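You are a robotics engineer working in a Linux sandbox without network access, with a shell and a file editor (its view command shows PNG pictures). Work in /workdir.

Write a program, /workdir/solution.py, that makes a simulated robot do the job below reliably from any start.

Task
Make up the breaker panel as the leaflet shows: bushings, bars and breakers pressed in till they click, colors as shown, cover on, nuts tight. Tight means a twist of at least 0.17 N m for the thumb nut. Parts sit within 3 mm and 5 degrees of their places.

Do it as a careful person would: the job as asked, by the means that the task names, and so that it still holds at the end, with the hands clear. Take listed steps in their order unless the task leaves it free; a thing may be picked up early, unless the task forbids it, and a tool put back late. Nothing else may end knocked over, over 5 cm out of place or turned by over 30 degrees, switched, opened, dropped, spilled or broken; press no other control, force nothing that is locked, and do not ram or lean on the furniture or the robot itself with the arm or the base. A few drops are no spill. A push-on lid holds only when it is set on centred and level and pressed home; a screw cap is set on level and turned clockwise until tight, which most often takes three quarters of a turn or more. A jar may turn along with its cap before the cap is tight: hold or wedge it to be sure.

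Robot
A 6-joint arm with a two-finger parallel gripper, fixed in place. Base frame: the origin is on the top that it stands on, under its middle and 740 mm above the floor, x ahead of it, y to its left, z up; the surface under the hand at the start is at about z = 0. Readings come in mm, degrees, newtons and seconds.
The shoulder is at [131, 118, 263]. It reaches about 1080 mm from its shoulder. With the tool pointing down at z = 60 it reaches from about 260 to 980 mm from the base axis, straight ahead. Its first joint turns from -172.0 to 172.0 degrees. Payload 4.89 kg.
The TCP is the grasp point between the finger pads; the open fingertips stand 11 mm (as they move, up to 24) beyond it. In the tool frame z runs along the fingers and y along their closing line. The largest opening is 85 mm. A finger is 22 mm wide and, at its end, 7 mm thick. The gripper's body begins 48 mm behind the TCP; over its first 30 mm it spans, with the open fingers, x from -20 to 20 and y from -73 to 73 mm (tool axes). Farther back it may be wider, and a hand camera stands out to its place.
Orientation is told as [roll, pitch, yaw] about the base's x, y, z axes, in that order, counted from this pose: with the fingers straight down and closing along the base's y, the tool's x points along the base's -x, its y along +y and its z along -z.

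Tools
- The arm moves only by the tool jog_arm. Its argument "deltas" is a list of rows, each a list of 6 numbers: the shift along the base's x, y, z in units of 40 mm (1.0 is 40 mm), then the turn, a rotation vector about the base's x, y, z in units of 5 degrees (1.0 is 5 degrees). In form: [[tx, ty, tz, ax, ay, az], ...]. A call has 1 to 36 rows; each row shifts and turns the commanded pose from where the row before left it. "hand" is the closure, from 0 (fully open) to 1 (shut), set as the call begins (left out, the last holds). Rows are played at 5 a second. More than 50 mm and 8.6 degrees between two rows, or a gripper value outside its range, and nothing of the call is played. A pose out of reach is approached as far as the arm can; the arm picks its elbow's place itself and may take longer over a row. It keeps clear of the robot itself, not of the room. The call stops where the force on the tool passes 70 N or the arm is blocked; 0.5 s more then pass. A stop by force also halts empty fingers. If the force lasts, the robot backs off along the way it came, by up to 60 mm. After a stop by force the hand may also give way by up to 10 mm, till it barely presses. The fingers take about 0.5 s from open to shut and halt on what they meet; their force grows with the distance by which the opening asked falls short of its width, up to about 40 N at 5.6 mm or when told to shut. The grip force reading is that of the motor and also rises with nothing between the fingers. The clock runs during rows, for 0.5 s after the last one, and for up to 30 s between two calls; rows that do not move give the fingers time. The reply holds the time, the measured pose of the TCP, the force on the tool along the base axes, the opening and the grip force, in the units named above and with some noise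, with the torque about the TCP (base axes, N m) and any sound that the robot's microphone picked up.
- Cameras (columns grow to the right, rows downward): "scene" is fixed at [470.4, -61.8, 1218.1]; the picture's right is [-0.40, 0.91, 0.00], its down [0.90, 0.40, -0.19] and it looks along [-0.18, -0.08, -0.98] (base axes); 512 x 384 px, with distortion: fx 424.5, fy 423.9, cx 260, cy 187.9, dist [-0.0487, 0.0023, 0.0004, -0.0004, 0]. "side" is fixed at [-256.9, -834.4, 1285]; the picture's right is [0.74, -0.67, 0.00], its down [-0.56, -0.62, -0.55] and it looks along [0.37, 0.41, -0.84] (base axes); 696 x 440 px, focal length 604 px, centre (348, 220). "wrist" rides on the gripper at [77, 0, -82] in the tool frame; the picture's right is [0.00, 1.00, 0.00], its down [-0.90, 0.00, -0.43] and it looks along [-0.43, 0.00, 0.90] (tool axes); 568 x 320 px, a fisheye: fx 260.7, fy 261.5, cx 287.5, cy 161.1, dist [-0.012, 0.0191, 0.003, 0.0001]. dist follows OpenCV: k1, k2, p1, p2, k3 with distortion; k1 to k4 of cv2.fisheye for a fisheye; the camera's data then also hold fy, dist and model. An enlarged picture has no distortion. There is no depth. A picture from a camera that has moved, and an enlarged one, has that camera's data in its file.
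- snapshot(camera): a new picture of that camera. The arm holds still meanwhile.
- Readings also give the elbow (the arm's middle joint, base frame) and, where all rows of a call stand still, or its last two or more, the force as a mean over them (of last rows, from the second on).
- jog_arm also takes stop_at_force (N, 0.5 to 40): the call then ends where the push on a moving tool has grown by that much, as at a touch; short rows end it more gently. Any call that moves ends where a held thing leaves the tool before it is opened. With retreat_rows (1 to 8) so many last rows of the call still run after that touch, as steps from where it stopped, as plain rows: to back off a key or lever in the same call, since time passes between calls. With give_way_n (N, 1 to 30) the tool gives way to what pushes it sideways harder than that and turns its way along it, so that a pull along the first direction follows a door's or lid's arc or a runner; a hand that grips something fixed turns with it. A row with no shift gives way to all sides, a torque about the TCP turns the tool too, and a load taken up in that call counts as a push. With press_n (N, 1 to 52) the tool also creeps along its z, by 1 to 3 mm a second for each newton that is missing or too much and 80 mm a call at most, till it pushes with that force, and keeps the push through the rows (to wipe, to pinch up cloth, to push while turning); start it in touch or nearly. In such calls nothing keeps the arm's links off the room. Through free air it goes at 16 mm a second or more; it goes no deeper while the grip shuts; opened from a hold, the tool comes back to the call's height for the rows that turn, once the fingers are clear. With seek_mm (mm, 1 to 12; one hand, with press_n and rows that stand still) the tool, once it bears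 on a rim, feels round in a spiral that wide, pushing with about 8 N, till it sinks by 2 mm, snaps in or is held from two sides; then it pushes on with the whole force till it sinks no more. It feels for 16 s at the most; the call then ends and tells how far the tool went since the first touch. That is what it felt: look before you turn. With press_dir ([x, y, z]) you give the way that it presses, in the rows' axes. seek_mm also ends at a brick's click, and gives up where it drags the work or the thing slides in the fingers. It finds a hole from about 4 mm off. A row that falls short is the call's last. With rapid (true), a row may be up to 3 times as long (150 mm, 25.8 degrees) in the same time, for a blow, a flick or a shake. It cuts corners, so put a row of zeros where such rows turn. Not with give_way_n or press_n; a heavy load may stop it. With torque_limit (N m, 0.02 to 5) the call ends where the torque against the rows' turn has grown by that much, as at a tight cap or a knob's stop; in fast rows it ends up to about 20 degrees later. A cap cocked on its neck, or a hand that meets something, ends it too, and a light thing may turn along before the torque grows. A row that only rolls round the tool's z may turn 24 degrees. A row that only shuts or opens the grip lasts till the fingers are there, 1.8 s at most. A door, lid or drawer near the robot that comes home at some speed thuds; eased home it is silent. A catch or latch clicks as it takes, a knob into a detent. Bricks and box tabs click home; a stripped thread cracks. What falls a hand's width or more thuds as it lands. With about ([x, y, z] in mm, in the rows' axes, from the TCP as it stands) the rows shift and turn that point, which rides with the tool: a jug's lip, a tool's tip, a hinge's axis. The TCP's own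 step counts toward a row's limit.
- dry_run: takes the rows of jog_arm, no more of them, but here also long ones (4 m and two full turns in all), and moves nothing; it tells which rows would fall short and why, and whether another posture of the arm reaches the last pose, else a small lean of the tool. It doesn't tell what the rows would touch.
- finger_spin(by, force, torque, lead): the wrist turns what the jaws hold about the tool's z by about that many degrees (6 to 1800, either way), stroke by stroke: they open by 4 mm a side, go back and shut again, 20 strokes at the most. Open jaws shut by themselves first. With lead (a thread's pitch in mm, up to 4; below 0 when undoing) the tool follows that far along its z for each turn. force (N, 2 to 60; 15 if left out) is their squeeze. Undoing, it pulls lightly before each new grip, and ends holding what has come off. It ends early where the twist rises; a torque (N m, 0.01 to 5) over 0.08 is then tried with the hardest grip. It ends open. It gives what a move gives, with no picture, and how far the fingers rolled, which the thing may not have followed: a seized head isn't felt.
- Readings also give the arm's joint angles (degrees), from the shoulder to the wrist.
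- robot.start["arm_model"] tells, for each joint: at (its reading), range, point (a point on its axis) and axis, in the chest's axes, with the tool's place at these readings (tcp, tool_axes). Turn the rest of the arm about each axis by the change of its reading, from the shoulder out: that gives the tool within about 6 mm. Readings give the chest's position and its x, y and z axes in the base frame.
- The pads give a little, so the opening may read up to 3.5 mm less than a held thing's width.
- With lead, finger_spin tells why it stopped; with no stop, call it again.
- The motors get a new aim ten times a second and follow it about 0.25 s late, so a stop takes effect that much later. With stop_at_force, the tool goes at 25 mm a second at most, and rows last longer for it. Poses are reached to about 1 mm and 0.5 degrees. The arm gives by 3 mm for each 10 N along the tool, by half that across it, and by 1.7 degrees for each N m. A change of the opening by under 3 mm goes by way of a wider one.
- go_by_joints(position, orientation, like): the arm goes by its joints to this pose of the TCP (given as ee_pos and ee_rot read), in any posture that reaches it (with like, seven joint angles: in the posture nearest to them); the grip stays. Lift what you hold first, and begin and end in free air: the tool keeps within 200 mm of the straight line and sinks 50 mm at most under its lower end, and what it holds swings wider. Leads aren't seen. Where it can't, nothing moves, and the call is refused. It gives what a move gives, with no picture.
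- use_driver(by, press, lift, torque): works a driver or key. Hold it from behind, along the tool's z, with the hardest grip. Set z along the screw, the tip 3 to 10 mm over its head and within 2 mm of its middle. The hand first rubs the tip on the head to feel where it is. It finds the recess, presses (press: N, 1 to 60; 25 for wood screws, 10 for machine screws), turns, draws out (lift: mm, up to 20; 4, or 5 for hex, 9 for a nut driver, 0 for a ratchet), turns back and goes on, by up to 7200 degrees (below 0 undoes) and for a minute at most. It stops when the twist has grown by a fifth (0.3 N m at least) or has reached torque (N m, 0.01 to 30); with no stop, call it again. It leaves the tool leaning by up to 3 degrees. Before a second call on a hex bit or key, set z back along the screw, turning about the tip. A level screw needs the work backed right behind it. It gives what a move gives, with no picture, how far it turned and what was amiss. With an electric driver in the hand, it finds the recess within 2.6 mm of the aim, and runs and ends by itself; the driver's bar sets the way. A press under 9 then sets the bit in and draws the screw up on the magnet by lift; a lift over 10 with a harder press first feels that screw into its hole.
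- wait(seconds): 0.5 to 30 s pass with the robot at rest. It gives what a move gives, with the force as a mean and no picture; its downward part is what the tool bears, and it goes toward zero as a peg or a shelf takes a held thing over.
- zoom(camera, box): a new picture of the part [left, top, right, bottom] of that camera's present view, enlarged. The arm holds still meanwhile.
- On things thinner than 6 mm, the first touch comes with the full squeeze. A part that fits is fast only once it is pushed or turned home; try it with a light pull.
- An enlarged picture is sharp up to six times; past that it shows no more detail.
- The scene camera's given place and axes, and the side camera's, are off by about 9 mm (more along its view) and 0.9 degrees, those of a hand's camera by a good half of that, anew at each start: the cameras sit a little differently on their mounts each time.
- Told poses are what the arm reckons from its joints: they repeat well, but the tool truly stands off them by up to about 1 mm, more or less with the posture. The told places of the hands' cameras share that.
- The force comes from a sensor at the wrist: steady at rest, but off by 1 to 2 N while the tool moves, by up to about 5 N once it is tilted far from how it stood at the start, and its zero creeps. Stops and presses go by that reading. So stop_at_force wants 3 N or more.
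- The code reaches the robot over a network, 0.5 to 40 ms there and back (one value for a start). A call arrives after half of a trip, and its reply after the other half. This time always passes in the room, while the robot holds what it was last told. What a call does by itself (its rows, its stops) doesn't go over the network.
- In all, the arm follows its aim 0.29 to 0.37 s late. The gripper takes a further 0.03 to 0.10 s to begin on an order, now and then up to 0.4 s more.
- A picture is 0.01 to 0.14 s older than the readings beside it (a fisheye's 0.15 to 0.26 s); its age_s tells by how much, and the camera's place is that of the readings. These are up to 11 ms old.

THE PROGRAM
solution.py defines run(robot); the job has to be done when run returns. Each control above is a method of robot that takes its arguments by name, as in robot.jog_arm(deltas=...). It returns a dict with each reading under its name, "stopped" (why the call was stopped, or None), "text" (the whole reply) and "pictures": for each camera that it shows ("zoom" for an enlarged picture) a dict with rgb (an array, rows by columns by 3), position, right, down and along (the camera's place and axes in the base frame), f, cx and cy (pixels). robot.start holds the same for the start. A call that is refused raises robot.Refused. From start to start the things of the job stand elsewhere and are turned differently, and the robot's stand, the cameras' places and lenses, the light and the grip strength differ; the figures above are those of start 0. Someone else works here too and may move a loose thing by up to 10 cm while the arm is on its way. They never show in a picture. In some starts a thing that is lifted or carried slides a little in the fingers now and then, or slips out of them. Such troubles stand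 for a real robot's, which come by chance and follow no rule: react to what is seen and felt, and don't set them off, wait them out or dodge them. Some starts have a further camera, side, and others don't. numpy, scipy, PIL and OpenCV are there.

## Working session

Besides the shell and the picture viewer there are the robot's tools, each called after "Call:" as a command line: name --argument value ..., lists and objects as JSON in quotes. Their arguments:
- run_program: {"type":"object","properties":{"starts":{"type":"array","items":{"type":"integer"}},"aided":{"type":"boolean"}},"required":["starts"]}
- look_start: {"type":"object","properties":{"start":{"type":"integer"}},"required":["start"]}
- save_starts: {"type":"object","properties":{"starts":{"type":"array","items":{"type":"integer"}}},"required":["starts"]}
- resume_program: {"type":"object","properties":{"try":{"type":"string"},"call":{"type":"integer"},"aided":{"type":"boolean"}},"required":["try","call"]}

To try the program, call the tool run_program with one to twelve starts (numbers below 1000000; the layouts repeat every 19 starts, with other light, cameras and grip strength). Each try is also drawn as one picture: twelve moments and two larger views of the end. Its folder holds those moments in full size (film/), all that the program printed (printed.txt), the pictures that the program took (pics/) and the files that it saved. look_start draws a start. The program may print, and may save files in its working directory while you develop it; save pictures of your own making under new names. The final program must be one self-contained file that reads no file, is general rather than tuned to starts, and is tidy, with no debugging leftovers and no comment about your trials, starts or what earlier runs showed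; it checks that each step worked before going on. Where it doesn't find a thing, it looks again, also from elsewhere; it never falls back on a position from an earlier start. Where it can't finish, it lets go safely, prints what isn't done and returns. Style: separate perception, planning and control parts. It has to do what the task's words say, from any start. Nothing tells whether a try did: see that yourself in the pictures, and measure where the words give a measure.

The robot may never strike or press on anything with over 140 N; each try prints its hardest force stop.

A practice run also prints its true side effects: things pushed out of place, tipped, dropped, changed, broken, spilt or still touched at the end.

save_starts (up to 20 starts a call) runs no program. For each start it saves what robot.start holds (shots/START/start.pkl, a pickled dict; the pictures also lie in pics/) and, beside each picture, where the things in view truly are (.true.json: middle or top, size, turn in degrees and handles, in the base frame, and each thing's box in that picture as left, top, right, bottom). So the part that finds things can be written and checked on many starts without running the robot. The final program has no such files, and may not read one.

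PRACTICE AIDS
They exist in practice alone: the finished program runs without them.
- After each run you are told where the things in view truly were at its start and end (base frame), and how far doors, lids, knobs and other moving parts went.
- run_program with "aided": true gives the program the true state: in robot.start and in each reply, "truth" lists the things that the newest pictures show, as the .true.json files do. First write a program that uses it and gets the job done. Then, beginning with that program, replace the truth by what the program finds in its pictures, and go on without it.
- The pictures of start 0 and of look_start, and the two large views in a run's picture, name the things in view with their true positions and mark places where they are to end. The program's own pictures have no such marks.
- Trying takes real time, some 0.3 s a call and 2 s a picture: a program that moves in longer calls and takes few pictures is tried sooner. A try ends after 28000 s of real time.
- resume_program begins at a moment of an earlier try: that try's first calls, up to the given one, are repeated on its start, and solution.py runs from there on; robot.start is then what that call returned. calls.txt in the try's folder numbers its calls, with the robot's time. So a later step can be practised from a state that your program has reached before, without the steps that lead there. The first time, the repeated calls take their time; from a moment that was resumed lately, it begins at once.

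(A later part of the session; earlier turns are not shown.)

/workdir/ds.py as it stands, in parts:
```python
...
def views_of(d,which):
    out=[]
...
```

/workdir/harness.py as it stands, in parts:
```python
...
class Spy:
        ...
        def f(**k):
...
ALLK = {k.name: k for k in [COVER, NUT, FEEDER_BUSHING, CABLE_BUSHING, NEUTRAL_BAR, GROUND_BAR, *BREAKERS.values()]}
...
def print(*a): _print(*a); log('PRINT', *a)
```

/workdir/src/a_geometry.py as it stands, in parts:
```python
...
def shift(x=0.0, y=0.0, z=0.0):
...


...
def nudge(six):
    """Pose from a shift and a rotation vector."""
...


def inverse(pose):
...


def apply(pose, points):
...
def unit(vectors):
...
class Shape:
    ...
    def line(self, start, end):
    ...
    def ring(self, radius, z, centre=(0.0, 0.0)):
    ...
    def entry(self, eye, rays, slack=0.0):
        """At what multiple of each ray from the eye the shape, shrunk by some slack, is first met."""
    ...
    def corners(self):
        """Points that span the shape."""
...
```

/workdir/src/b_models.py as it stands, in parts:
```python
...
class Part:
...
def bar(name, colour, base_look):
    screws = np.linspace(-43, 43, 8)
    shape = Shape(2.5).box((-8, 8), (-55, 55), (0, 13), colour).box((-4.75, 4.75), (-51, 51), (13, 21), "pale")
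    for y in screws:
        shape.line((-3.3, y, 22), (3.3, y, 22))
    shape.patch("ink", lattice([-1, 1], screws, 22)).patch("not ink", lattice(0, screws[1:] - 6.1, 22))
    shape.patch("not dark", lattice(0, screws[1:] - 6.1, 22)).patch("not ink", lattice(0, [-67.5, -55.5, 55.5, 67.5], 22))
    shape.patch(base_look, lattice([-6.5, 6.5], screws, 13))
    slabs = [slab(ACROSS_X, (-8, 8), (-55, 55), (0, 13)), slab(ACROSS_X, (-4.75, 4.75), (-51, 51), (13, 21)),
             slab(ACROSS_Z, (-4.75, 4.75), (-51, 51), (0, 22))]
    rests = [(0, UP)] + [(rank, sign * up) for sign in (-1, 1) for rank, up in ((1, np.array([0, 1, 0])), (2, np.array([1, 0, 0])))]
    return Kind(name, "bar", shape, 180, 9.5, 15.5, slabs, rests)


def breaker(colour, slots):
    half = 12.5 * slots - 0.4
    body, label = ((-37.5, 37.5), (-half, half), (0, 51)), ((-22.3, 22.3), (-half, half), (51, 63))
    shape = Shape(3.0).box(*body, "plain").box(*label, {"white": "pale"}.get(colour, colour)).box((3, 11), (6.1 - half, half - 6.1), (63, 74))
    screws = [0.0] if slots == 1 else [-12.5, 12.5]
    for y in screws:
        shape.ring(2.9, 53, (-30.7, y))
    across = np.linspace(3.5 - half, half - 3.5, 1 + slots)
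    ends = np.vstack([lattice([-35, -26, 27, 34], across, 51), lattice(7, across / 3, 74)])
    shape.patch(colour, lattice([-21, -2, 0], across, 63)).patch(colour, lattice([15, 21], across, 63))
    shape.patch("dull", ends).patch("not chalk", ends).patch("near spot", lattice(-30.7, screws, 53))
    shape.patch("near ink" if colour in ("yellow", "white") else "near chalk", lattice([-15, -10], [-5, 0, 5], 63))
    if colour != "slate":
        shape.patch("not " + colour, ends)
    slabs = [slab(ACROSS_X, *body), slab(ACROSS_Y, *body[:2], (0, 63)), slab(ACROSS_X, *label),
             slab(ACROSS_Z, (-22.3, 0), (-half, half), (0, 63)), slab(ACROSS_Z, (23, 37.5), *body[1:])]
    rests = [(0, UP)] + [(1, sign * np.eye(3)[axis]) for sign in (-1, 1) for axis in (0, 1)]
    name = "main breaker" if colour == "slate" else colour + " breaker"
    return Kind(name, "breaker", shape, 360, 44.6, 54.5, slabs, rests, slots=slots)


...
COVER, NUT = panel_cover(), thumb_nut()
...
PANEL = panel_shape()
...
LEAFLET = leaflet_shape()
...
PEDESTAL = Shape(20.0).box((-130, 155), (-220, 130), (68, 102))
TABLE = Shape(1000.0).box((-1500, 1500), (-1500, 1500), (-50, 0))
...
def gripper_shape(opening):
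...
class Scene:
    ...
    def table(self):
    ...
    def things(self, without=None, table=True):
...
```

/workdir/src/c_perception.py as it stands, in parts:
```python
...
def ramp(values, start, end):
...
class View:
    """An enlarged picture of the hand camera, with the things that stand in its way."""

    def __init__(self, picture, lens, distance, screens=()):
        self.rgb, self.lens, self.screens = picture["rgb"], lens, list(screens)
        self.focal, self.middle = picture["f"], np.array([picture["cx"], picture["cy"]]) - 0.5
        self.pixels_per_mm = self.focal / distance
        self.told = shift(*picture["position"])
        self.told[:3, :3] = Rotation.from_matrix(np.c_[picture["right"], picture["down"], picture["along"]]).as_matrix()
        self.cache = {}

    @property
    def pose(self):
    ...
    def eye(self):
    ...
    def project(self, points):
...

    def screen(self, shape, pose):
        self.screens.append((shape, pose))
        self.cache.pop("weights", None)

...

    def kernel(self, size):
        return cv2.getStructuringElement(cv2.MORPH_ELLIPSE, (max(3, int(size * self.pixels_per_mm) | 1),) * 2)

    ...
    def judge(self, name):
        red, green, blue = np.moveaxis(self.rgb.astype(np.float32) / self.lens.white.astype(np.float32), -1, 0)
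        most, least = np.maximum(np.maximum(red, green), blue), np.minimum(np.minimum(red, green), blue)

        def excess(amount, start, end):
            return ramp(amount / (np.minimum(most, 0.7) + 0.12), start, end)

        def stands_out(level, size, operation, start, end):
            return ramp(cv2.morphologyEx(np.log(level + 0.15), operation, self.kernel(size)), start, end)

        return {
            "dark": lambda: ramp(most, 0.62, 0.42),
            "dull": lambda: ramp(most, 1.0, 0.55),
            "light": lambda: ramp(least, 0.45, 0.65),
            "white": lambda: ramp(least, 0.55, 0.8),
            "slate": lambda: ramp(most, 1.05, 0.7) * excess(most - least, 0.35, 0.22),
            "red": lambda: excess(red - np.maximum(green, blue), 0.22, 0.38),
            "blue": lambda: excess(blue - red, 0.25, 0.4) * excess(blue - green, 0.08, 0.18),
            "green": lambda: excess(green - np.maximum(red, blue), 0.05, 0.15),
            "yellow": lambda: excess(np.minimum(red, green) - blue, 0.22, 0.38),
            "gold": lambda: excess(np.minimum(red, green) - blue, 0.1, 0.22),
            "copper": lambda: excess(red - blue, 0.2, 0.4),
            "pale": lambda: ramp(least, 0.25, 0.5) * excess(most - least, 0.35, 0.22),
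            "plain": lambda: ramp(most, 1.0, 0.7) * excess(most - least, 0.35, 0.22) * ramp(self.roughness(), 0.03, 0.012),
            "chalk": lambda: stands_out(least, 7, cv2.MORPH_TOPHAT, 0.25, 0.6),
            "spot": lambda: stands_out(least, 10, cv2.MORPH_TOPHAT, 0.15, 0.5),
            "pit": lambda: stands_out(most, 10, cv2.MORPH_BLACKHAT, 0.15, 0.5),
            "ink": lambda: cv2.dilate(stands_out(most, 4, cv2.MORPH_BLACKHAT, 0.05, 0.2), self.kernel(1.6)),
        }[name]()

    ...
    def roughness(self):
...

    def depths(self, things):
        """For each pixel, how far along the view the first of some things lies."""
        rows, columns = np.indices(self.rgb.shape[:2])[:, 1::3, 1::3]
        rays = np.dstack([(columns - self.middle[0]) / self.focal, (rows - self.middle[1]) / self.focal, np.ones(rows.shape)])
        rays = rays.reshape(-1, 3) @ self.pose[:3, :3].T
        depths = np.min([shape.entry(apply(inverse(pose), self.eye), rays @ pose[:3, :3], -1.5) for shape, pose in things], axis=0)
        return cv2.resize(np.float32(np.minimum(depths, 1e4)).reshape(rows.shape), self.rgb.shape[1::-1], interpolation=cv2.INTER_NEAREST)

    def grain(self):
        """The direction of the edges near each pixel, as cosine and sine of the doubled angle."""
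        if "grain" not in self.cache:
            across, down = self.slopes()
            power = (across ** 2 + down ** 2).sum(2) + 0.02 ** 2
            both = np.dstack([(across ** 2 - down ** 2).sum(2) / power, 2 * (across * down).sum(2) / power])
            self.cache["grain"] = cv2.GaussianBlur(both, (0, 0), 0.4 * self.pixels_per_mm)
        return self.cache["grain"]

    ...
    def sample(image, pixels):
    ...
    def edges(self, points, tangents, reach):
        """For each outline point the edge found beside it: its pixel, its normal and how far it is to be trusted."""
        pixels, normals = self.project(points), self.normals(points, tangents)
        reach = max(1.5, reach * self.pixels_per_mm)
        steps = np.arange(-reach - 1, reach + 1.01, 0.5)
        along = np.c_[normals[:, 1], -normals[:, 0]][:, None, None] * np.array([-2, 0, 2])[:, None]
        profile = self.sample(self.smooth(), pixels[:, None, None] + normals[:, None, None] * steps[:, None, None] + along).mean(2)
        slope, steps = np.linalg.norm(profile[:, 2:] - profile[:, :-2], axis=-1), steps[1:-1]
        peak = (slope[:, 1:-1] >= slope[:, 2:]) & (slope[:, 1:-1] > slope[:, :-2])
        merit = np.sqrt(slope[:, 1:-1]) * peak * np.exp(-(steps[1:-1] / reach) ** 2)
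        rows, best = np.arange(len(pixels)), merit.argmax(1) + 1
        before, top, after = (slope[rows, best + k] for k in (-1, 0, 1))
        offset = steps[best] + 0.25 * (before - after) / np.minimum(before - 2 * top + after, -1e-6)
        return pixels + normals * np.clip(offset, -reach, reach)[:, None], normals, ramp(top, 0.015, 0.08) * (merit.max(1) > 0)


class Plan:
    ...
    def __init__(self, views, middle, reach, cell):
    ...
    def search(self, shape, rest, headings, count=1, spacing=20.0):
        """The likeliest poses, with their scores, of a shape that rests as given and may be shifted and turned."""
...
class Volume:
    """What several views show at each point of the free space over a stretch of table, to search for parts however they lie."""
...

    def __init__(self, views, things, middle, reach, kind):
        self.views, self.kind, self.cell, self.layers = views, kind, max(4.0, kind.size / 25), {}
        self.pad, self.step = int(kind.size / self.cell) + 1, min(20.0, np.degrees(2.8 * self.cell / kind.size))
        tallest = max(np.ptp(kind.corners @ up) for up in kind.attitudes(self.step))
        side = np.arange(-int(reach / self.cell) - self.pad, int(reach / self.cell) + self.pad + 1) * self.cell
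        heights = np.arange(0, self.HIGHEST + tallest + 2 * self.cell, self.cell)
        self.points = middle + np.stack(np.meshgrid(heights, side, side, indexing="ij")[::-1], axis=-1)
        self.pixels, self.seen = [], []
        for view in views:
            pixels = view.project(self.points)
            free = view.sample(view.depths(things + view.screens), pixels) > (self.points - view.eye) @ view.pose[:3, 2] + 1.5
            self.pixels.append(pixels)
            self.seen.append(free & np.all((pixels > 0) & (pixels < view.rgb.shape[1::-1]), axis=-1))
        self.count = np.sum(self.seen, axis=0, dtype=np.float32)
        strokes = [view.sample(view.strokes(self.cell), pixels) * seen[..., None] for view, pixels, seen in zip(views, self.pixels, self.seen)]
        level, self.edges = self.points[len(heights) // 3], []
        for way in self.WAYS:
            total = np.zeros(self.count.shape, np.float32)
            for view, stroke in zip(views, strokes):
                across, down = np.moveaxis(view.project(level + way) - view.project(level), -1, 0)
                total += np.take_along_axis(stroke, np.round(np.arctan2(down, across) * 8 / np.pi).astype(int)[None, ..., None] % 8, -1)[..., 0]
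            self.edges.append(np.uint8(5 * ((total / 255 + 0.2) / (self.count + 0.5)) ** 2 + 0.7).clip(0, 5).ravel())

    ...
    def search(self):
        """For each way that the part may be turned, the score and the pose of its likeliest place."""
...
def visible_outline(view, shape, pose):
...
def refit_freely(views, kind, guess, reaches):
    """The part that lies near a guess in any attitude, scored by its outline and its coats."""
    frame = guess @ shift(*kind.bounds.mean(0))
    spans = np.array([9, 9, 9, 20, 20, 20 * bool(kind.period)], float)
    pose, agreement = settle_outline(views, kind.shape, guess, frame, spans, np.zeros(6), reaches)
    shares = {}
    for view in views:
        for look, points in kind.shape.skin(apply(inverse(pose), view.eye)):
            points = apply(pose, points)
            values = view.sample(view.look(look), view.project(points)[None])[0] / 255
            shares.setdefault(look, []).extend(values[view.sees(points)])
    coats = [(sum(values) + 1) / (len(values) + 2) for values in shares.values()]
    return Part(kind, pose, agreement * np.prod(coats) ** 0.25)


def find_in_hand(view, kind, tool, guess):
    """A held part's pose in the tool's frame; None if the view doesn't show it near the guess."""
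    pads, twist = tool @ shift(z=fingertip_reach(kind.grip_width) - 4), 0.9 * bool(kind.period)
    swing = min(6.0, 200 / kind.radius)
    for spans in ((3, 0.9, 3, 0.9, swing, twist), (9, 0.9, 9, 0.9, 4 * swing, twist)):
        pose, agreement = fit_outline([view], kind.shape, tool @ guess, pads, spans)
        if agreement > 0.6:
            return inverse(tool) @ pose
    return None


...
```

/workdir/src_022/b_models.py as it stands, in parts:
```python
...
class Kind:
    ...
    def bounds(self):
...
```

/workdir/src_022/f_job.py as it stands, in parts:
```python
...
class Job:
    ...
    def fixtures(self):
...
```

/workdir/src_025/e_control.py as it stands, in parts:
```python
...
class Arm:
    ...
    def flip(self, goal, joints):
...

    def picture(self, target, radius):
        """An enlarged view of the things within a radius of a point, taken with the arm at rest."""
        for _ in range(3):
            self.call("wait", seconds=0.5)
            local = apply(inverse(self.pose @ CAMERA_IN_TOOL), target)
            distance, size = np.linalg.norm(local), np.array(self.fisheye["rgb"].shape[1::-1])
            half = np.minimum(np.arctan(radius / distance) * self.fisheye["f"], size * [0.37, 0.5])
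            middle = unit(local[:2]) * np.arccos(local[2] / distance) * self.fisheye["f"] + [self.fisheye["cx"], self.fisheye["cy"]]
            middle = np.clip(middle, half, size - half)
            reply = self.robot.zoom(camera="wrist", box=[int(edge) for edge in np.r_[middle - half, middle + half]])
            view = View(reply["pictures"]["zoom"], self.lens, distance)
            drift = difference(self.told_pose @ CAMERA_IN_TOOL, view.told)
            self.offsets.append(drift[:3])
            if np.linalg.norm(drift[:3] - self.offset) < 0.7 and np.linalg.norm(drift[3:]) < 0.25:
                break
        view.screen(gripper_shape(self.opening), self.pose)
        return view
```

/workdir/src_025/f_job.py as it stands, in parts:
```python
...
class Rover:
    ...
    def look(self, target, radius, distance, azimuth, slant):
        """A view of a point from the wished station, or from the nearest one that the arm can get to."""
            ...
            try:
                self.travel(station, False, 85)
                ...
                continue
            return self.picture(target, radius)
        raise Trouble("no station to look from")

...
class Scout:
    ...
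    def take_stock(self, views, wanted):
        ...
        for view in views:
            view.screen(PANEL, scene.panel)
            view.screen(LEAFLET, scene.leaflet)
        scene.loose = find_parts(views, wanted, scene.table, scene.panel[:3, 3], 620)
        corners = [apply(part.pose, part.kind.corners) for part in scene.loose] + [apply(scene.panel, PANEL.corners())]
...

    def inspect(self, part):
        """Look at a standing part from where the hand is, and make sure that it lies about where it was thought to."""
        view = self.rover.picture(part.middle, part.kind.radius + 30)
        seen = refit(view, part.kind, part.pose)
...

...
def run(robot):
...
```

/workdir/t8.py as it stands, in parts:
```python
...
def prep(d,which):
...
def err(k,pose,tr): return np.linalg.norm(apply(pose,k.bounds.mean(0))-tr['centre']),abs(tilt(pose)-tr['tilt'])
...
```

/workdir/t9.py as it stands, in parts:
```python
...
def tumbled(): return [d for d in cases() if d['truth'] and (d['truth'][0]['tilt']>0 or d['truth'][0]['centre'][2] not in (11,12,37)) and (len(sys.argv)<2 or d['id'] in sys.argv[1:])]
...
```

View /workdir/v/a.png

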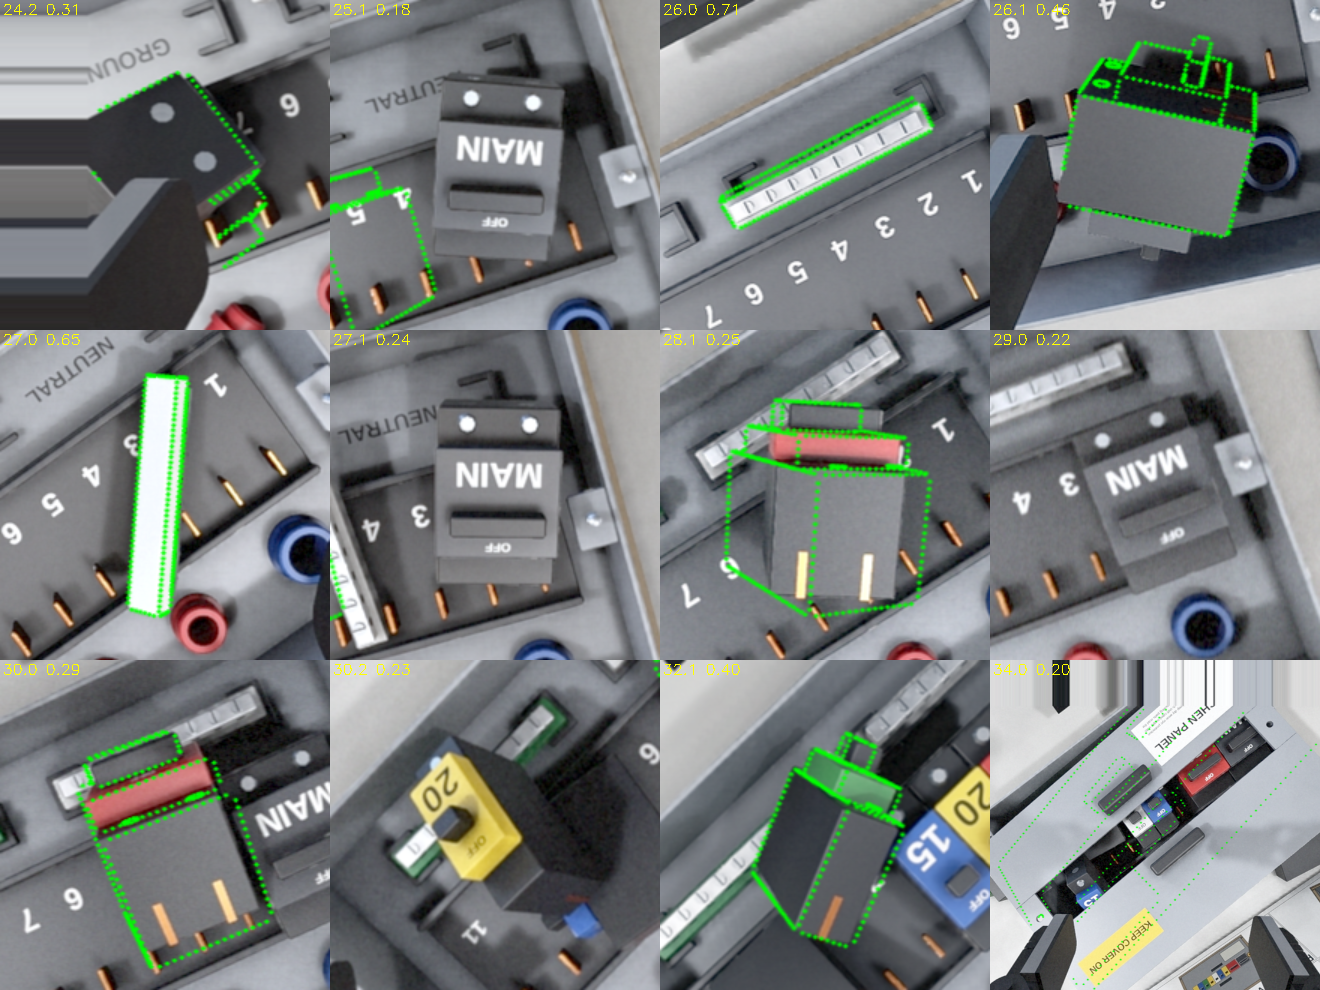

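```bash
cd /workdir; export OMP_NUM_THREADS=1 OPENBLAS_NUM_THREADS=1; python - <<'E'
p='src/c_perception.py'; s=open(p).read()
s=s.replace('''* ramp(self.roughness(), 0.03, 0.012),''','''* (1 - 0.3 * ramp(self.roughness(), 0.012, 0.03)),''')
s=s.replace('''def find_in_hand(''','''def distinct(kind, poses, count):
    """The first so many of some poses that differ clearly from each other."""
    probes, chosen = kind.corners[:8] if kind.period else np.array([[0, 0, 0], [0, 0, kind.bounds[1, 2]]]), []
    for pose in poses:
        if len(chosen) < count and all(np.abs(apply(pose - other, probes)).max() > 0.3 * kind.size for other in chosen):
            chosen.append(pose)
    return chosen


def variants(part):
    """Poses that a part could be mistaken for: turned over about its body's middle, and shifted or turned a little."""
    kind = part.kind
    middle = shift(*(kind.shape.boxes[0] if kind.shape.boxes else kind.bounds).mean(0))
    flips = [nudge(np.r_[0, 0, 0, spin]) for spin in Rotation.create_group("O").as_rotvec(degrees=True)]
    steps = [nudge(sign * six) for six in np.diag([7, 7, 7] + [600 / kind.size] * 3) for sign in (-1, 1)]
    extent = np.abs(apply(inverse(middle), kind.corners)).max(0)
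    flips = [flip for flip in flips if np.all(np.abs(flip[:3, :3]) @ extent < 2 * extent)]
    return [part.pose @ middle @ move @ inverse(middle) for move in flips + steps]


def find_tumbled(views, things, kind, middle, reach):
    """The likeliest part of a kind, in any attitude, within reach of a point on the table."""
    hits = Volume(views, things, middle, reach, kind).search()
    reaches = np.r_[np.geomspace(max(6.0, kind.size / 12), 1.4, 6), 1.0]
    parts = [refit_freely(views, kind, pose, reaches) for pose in distinct(kind, [pose for _, pose in hits[:1500]], 40)]
    parts.sort(key=lambda part: -part.score)
    best, tried = parts[0], None
    for _ in range(4):
        if best is not tried and best.score > (tried.score + 0.01 if tried else 0):
            best, tried = max([best] + [refit_freely(views, kind, pose, reaches) for pose in variants(best)], key=lambda part: part.score), best
    return best


def find_in_hand(''')
open(p,'w').write(s)
p='src/b_models.py'; s=open(p).read()
s=s.replace('''        shape.ring(2.9, 53, (-30.7, y))
''','''        shape.ring(2.9, 53, (-30.7, y)).line((37.5, y - 2.5, 0), (37.5, y - 2.5, 19)).line((37.5, y + 2.5, 0), (37.5, y + 2.5, 19))
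''')
s=s.replace('''    for y in screws:
        shape.line((-3.3, y, 22), (3.3, y, 22))
''','''    for y in screws:
        shape.line((-3.3, y, 22), (3.3, y, 22))
''')
open(p,'w').write(s)
E
cat > t10.py <<'E'
from t9 import *
def two(d):
    sc,vs=prep(d,'far'); k=ALLK[d['kind']]; tr=d['truth'][0]; t=time.time(); ws=views_of(d,'near')
    near=[(s,p) for s,p in sc.things(table=False) if np.hypot(*(p[:2,3]-d['at'][:2]))<330]
    for v in vs+ws: v.screens+=near
    a=find_tumbled(vs,[(TABLE,sc.table)],k,np.r_[d['at'][:2],sc.table[2,3]],150); t1=time.time()
    b=find_tumbled(ws+vs[:1]+vs[3:],[(TABLE,sc.table)],k,np.r_[np.array(tr['centre'][:2])+7,sc.table[2,3]],36)
    pickle.dump([(a.score,a.pose),(b.score,b.pose)],open(f'cache/{d["id"]}f.pkl','wb'))
    return f"{d['id']} {k.name[:6]} t{t1-t:.0f}+{time.time()-t1:.0f} far {a.score:.2f} {np.round(err(k,a.pose,tr))} near {b.score:.2f} {np.round(err(k,b.pose,tr))}"
if __name__=='__main__':
    with Pool(2) as P: print('\n'.join(P.map(two,tumbled(),1)))
E
time python t10.py 24.2 25.1 26.0 26.1 27.0 27.1 28.1 29.0 30.0 30.2 32.1 34.0 2>&1 | tail -32
```

```text
24.2 main b t52+35 far 0.28 [116.  53.] near 0.75 [2. 0.]
25.1 main b t47+53 far 0.74 [1. 0.] near 0.72 [1. 1.]
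26.0 neutra t30+21 far 0.93 [  9. 178.] near 0.97 [ 10. 179.]
26.1 main b t47+45 far 0.74 [2. 0.] near 0.82 [17. 72.]
27.0 neutra t25+18 far 0.67 [2. 7.] near 0.79 [2. 3.]
27.1 main b t46+36 far 0.75 [2. 0.] near 0.78 [1. 0.]
28.1 red br t54+47 far 0.36 [20. 54.] near 0.44 [13. 55.]
29.0 main b t50+46 far 0.30 [ 65. 148.] near 0.46 [ 14. 161.]
30.0 red br t66+31 far 0.46 [18.  4.] near 0.66 [1. 0.]
30.2 yellow t28+15 far 0.63 [1. 1.] near 0.71 [0. 0.]
32.1 green  t22+15 far 0.72 [2. 0.] near 0.81 [2. 0.]
34.0 cover t17+17 far 0.91 [ 20. 167.] near 0.98 [ 13. 167.]
real	7m16.375s
user	14m5.432s
sys	0m0.702s
```

```bash
cd /workdir; export OMP_NUM_THREADS=1 OPENBLAS_NUM_THREADS=1; cat > t.py <<'E'
from t9 import *
import cProfile,pstats
d=tumbled()[0]
sc,vs=prep(d,'far'); k=ALLK[d['kind']]; tr=d['truth'][0]
near=[(s,p) for s,p in sc.things(table=False) if np.hypot(*(p[:2,3]-d['at'][:2]))<330]
for v in vs: v.screens+=near
print(sum(len(s.boxes)+len(s.drums) for s,p in vs[0].screens), len(k.shape.points))
cProfile.run("find_tumbled(vs,[(TABLE,sc.table)],k,np.r_[d['at'][:2],sc.table[2,3]],150)",'/tmp/p')
pstats.Stats('/tmp/p').sort_stats('cumtime').print_stats(14)
E
python t.py 29.0 | cut -c1-130 | grep -v '^$'
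```

```text
60 496
Wed Dec 23 15:57:41 2026    /tmp/p
         7453354 function calls in 28.067 seconds
   Ordered by: cumulative time
   List reduced from 255 to 14 due to restriction <14>
   ncalls  tottime  percall  cumtime  percall filename:lineno(function)
        1    0.000    0.000   28.067   28.067 {built-in method builtins.exec}
        1    0.003    0.003   28.067   28.067 <string>:1(<module>)
        1    0.001    0.001   28.064   28.064 /workdir/src/c_perception.py:433(find_tumbled)
      112    0.010    0.000   15.016    0.134 /workdir/src/c_perception.py:398(refit_freely)
      112    0.181    0.002   13.768    0.123 /workdir/src/c_perception.py:330(settle_outline)
        1    0.853    0.853   11.355   11.355 /workdir/src/c_perception.py:261(search)
     3914    0.182    0.000    8.693    0.002 /workdir/src/c_perception.py:56(sees)
     3136    0.055    0.000    8.550    0.003 /workdir/src/c_perception.py:294(visible_outline)
    61474    3.832    0.000    8.396    0.000 /workdir/src/a_geometry.py:163(entry)
    58270    0.253    0.000    7.895    0.000 /workdir/src/a_geometry.py:178(hides)
    30393    6.032    0.000    6.369    0.000 /workdir/src/c_perception.py:269(gather)
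   548158    5.356    0.000    5.356    0.000 {method 'reduce' of 'numpy.ufunc' objects}
     3136    1.015    0.000    3.420    0.001 /workdir/src/c_perception.py:167(edges)
   189217    0.078    0.000    1.920    0.000 {method 'max' of 'numpy.ndarray' objects}
```

```bash
cd /workdir; export OMP_NUM_THREADS=1 OPENBLAS_NUM_THREADS=1; python - <<'E'
p='src/c_perception.py'; s=open(p).read()
i=s.index('    def screen(self'); j=s.index('    def kernel(self')
s=s[:i]+'''    def screen(self, things):
        self.screens += things
        self.cache.pop("depths", None)
        self.cache.pop("weights", None)

    def rays(self):
        """The ray of every third pixel, in the base frame and one unit long along the view."""
        rows, columns = np.indices(self.rgb.shape[:2])[:, 1::3, 1::3]
        return np.dstack([(columns - self.middle[0]) / self.focal, (rows - self.middle[1]) / self.focal, np.ones(rows.shape)]) @ self.pose[:3, :3].T

    def depths(self):
        """For each pixel, how far along the view the first screen lies; 0 along the picture's border."""
        if "depths" not in self.cache:
            rays = self.rays()
            depths = [shape.entry(apply(inverse(pose), self.eye), rays.reshape(-1, 3) @ pose[:3, :3], -1.5) for shape, pose in self.screens]
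            depths = np.min([np.full(rays[..., 0].size, self.FAR), *depths], axis=0).reshape(rays.shape[:2])
            self.cache["depths"] = cv2.resize(np.float32(np.pad(depths[2:-2, 2:-2], 2)), self.rgb.shape[1::-1], interpolation=cv2.INTER_NEAREST)
        return self.cache["depths"]

    def sees(self, points):
        depths = self.sample(self.depths(), np.atleast_2d(self.project(points))[:, None]).reshape(points.shape[:-1])
        return depths > np.abs((points - self.eye) @ self.pose[:3, 2])

    def weights(self):
        """How much each pixel counts: most where it looks straight down, nothing where a screen covers it."""
        if "weights" not in self.cache:
            steepness = cv2.resize(np.float32(np.clip(-unit(self.rays())[..., 2], 0, 1) ** 10), self.rgb.shape[1::-1])
            self.cache["weights"] = steepness * (self.depths() == self.FAR)
        return self.cache["weights"]

'''+s[j:]
s=s.replace('''with the things that stand in its way."""

''','''with the things that stand in its way."""
    FAR = 1e4

''')
i=s.index('    def depths(self, things)'); j=s.index('    def grain(self')
s=s[:i]+s[j:]
s=s.replace('''    def __init__(self, views, things, middle, reach, kind):
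        self.views, self.kind, self.cell, self.layers = views, kind, max(4.0, kind.size / 25), {}
''','''    def __init__(self, views, middle, reach, kind):
        self.views, self.kind, self.cell, self.layers = views, kind, max(3.3 + reach / 100, kind.size / 25), {}
''')
i=s.index('        self.pixels, self.seen = [], []'); j=s.index('        self.count =')
s=s[:i]+'''        self.pixels, self.seen = [view.project(self.points) for view in views], [view.sees(self.points) for view in views]
'''+s[j:]
s=s.replace("((total / 255 + 0.2) / (self.count + 0.5)) ** 2 + 0.7)","((total / 255 + 0.4) / (self.count + 1.2)) ** 2 * 1.25 + 0.6)")
s=s.replace("def find_tumbled(views, things, kind, middle, reach)","def find_tumbled(views, kind, middle, reach)").replace("Volume(views, things, middle","Volume(views, middle")
s=s.replace('''    return Part(kind, pose, agreement * np.prod(coats) ** 0.25)
''','''    length = np.mean([len(visible_outline(view, kind.shape, pose)[0]) for view in views]) * kind.shape.spacing
    return Part(kind, pose, agreement * np.prod(coats) ** 0.25 * (length / 12 / kind.size) ** 0.4)
''')
s=s.replace('''    flips = [flip for flip in flips if np.all(np.abs(flip[:3, :3]) @ extent < 2 * extent)]
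''','''    flips = [flip for flip in flips if np.all(np.abs(flip[:3, :3]) @ extent < 2 * extent) and kind is not COVER]
''')
open(p,'w').write(s)
for p in ('src/e_control.py','src/f_job.py'):
    s=open(p).read()
    s=s.replace("view.screen(gripper_shape(self.opening), self.pose)","view.screen([(gripper_shape(self.opening), self.pose), (PEDESTAL, np.eye(4))])")
    s=s.replace('''            view.screen(PANEL, scene.panel)
            view.screen(LEAFLET, scene.leaflet)
''','''            view.screen(scene.fixtures())
''')
    s=s.replace('''    def picture(self, target, radius):
        view = self.arm.picture(target, radius)
        view.screen(PEDESTAL, np.eye(4))
        return view

''','').replace("return self.picture(target, radius)","return self.arm.picture(target, radius)").replace("self.rover.picture(","self.rover.arm.picture(")
    open(p,'w').write(s)
E
sed -i 's/v.screens+=near/v.screen(near)/; s/,\[(TABLE,sc.table)\],k/,k/' t10.py; time python t10.py 24.2 25.1 26.0 26.1 27.0 27.1 28.1 29.0 30.0 30.2 32.1 34.0 2>&1 | tail -32
```

```text
24.2 main b t12+13 far 0.27 [138.   7.] near 0.63 [2. 0.]
25.1 main b t15+12 far 0.78 [1. 0.] near 0.76 [1. 0.]
26.0 neutra t9+12 far 0.69 [ 6. 71.] near 0.90 [2. 0.]
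26.1 main b t19+15 far 0.70 [2. 0.] near 0.73 [2. 0.]
27.0 neutra t10+11 far 0.61 [1. 1.] near 0.59 [2. 9.]
27.1 main b t26+21 far 0.36 [14. 25.] near 0.83 [1. 0.]
28.1 red br t17+30 far 0.32 [15.  6.] near 0.71 [1. 1.]
29.0 main b t25+19 far 0.39 [78. 85.] near 0.38 [ 5. 26.]
30.0 red br t20+22 far 0.45 [18.  4.] near 0.67 [1. 0.]
30.2 yellow t15+16 far 0.63 [1. 1.] near 0.72 [0. 0.]
32.1 green  t14+13 far 0.74 [2. 0.] near 0.83 [2. 0.]
34.0 cover t14+12 far 0.65 [2. 1.] near 0.78 [2. 1.]
real	3m28.277s
user	6m24.813s
sys	0m0.697s
```

```bash
cd /workdir; export OMP_NUM_THREADS=1 OPENBLAS_NUM_THREADS=1; python - <<'E'
p='src/c_perception.py'; s=open(p).read()
s=s.replace("* np.array([-2, 0, 2])[:, None]","* np.linspace(-1, 1, 5)[:, None] * max(2.0, 0.45 * reach)")
s=s.replace("steps = np.arange(-reach - 1, reach + 1.01, 0.5)","steps = np.arange(-reach - 1, reach + 1.01, 0.5)")
open(p,'w').write(s)
E
time python t10.py 2>&1 | awk '{printf "%s | ", $0} NR%2==0{print ""}' | sed 's/  */ /g'
```

```text
14.0 cable t7+14 far 0.87 [2. 3.] near 1.07 [2. 2.] | 14.2 main b t18+17 far 0.66 [1. 0.] near 0.71 [2. 1.] | 
14.3 yellow t13+14 far 0.80 [2. 1.] near 0.82 [2. 1.] | 14.5 cable t14+10 far 1.00 [2. 3.] near 1.11 [2. 3.] | 
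24.0 cable t11+13 far 1.05 [2. 0.] near 1.12 [2. 0.] | 24.2 main b t13+18 far 0.25 [142. 56.] near 0.64 [2. 0.] | 
25.1 main b t21+13 far 0.78 [1. 0.] near 0.76 [1. 0.] | 25.2 yellow t9+10 far 0.76 [2. 1.] near 0.80 [2. 2.] | 
26.0 neutra t10+13 far 0.68 [ 6. 71.] near 0.89 [2. 0.] | 26.1 main b t14+14 far 0.70 [2. 0.] near 0.73 [2. 0.] | 
26.2 yellow t10+11 far 0.82 [1. 1.] near 0.87 [1. 1.] | 27.0 neutra t10+9 far 0.61 [1. 1.] near 0.58 [2. 9.] | 
27.1 main b t17+17 far 0.34 [14. 26.] near 0.82 [1. 0.] | 27.2 yellow t12+13 far 0.78 [1. 0.] near 0.82 [1. 1.] | 
28.0 ground t11+10 far 0.69 [1. 3.] near 0.76 [1. 0.] | 28.1 red br t14+29 far 0.32 [16. 6.] near 0.70 [1. 1.] | 
28.2 blue b t10+13 far 0.70 [1. 1.] near 0.77 [1. 1.] | 29.0 main b t21+17 far 0.38 [71. 85.] near 0.39 [ 4. 26.] | 
29.1 yellow t12+12 far 0.76 [2. 0.] near 0.84 [1. 0.] | 30.0 red br t16+24 far 0.44 [17. 4.] near 0.66 [1. 0.] | 
30.1 blue b t12+17 far 0.74 [0. 1.] near 0.81 [0. 2.] | 30.2 yellow t14+15 far 0.63 [1. 1.] near 0.72 [0. 0.] | 
31.0 yellow t12+12 far 0.76 [1. 0.] near 0.82 [0. 0.] | 31.1 white t13+16 far 0.71 [0. 0.] near 0.81 [0. 0.] | 
31.2 green t10+17 far 0.71 [1. 0.] near 0.80 [1. 0.] | 32.0 white t15+14 far 0.77 [2. 1.] near 0.85 [2. 0.] | 
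32.1 green t15+15 far 0.73 [2. 0.] near 0.83 [2. 0.] | 32.3 blue b t13+12 far 0.83 [2. 1.] near 0.78 [2. 0.] | 
32.4 yellow t11+15 far 0.85 [2. 0.] near 0.90 [1. 0.] | 33.0 green t16+17 far 0.59 [1. 0.] near 0.74 [1. 1.] | 
34.0 cover t17+15 far 0.65 [2. 1.] near 0.78 [2. 1.] | 
real	7m18.278s
user	14m24.758s
sys	0m1.260s
```

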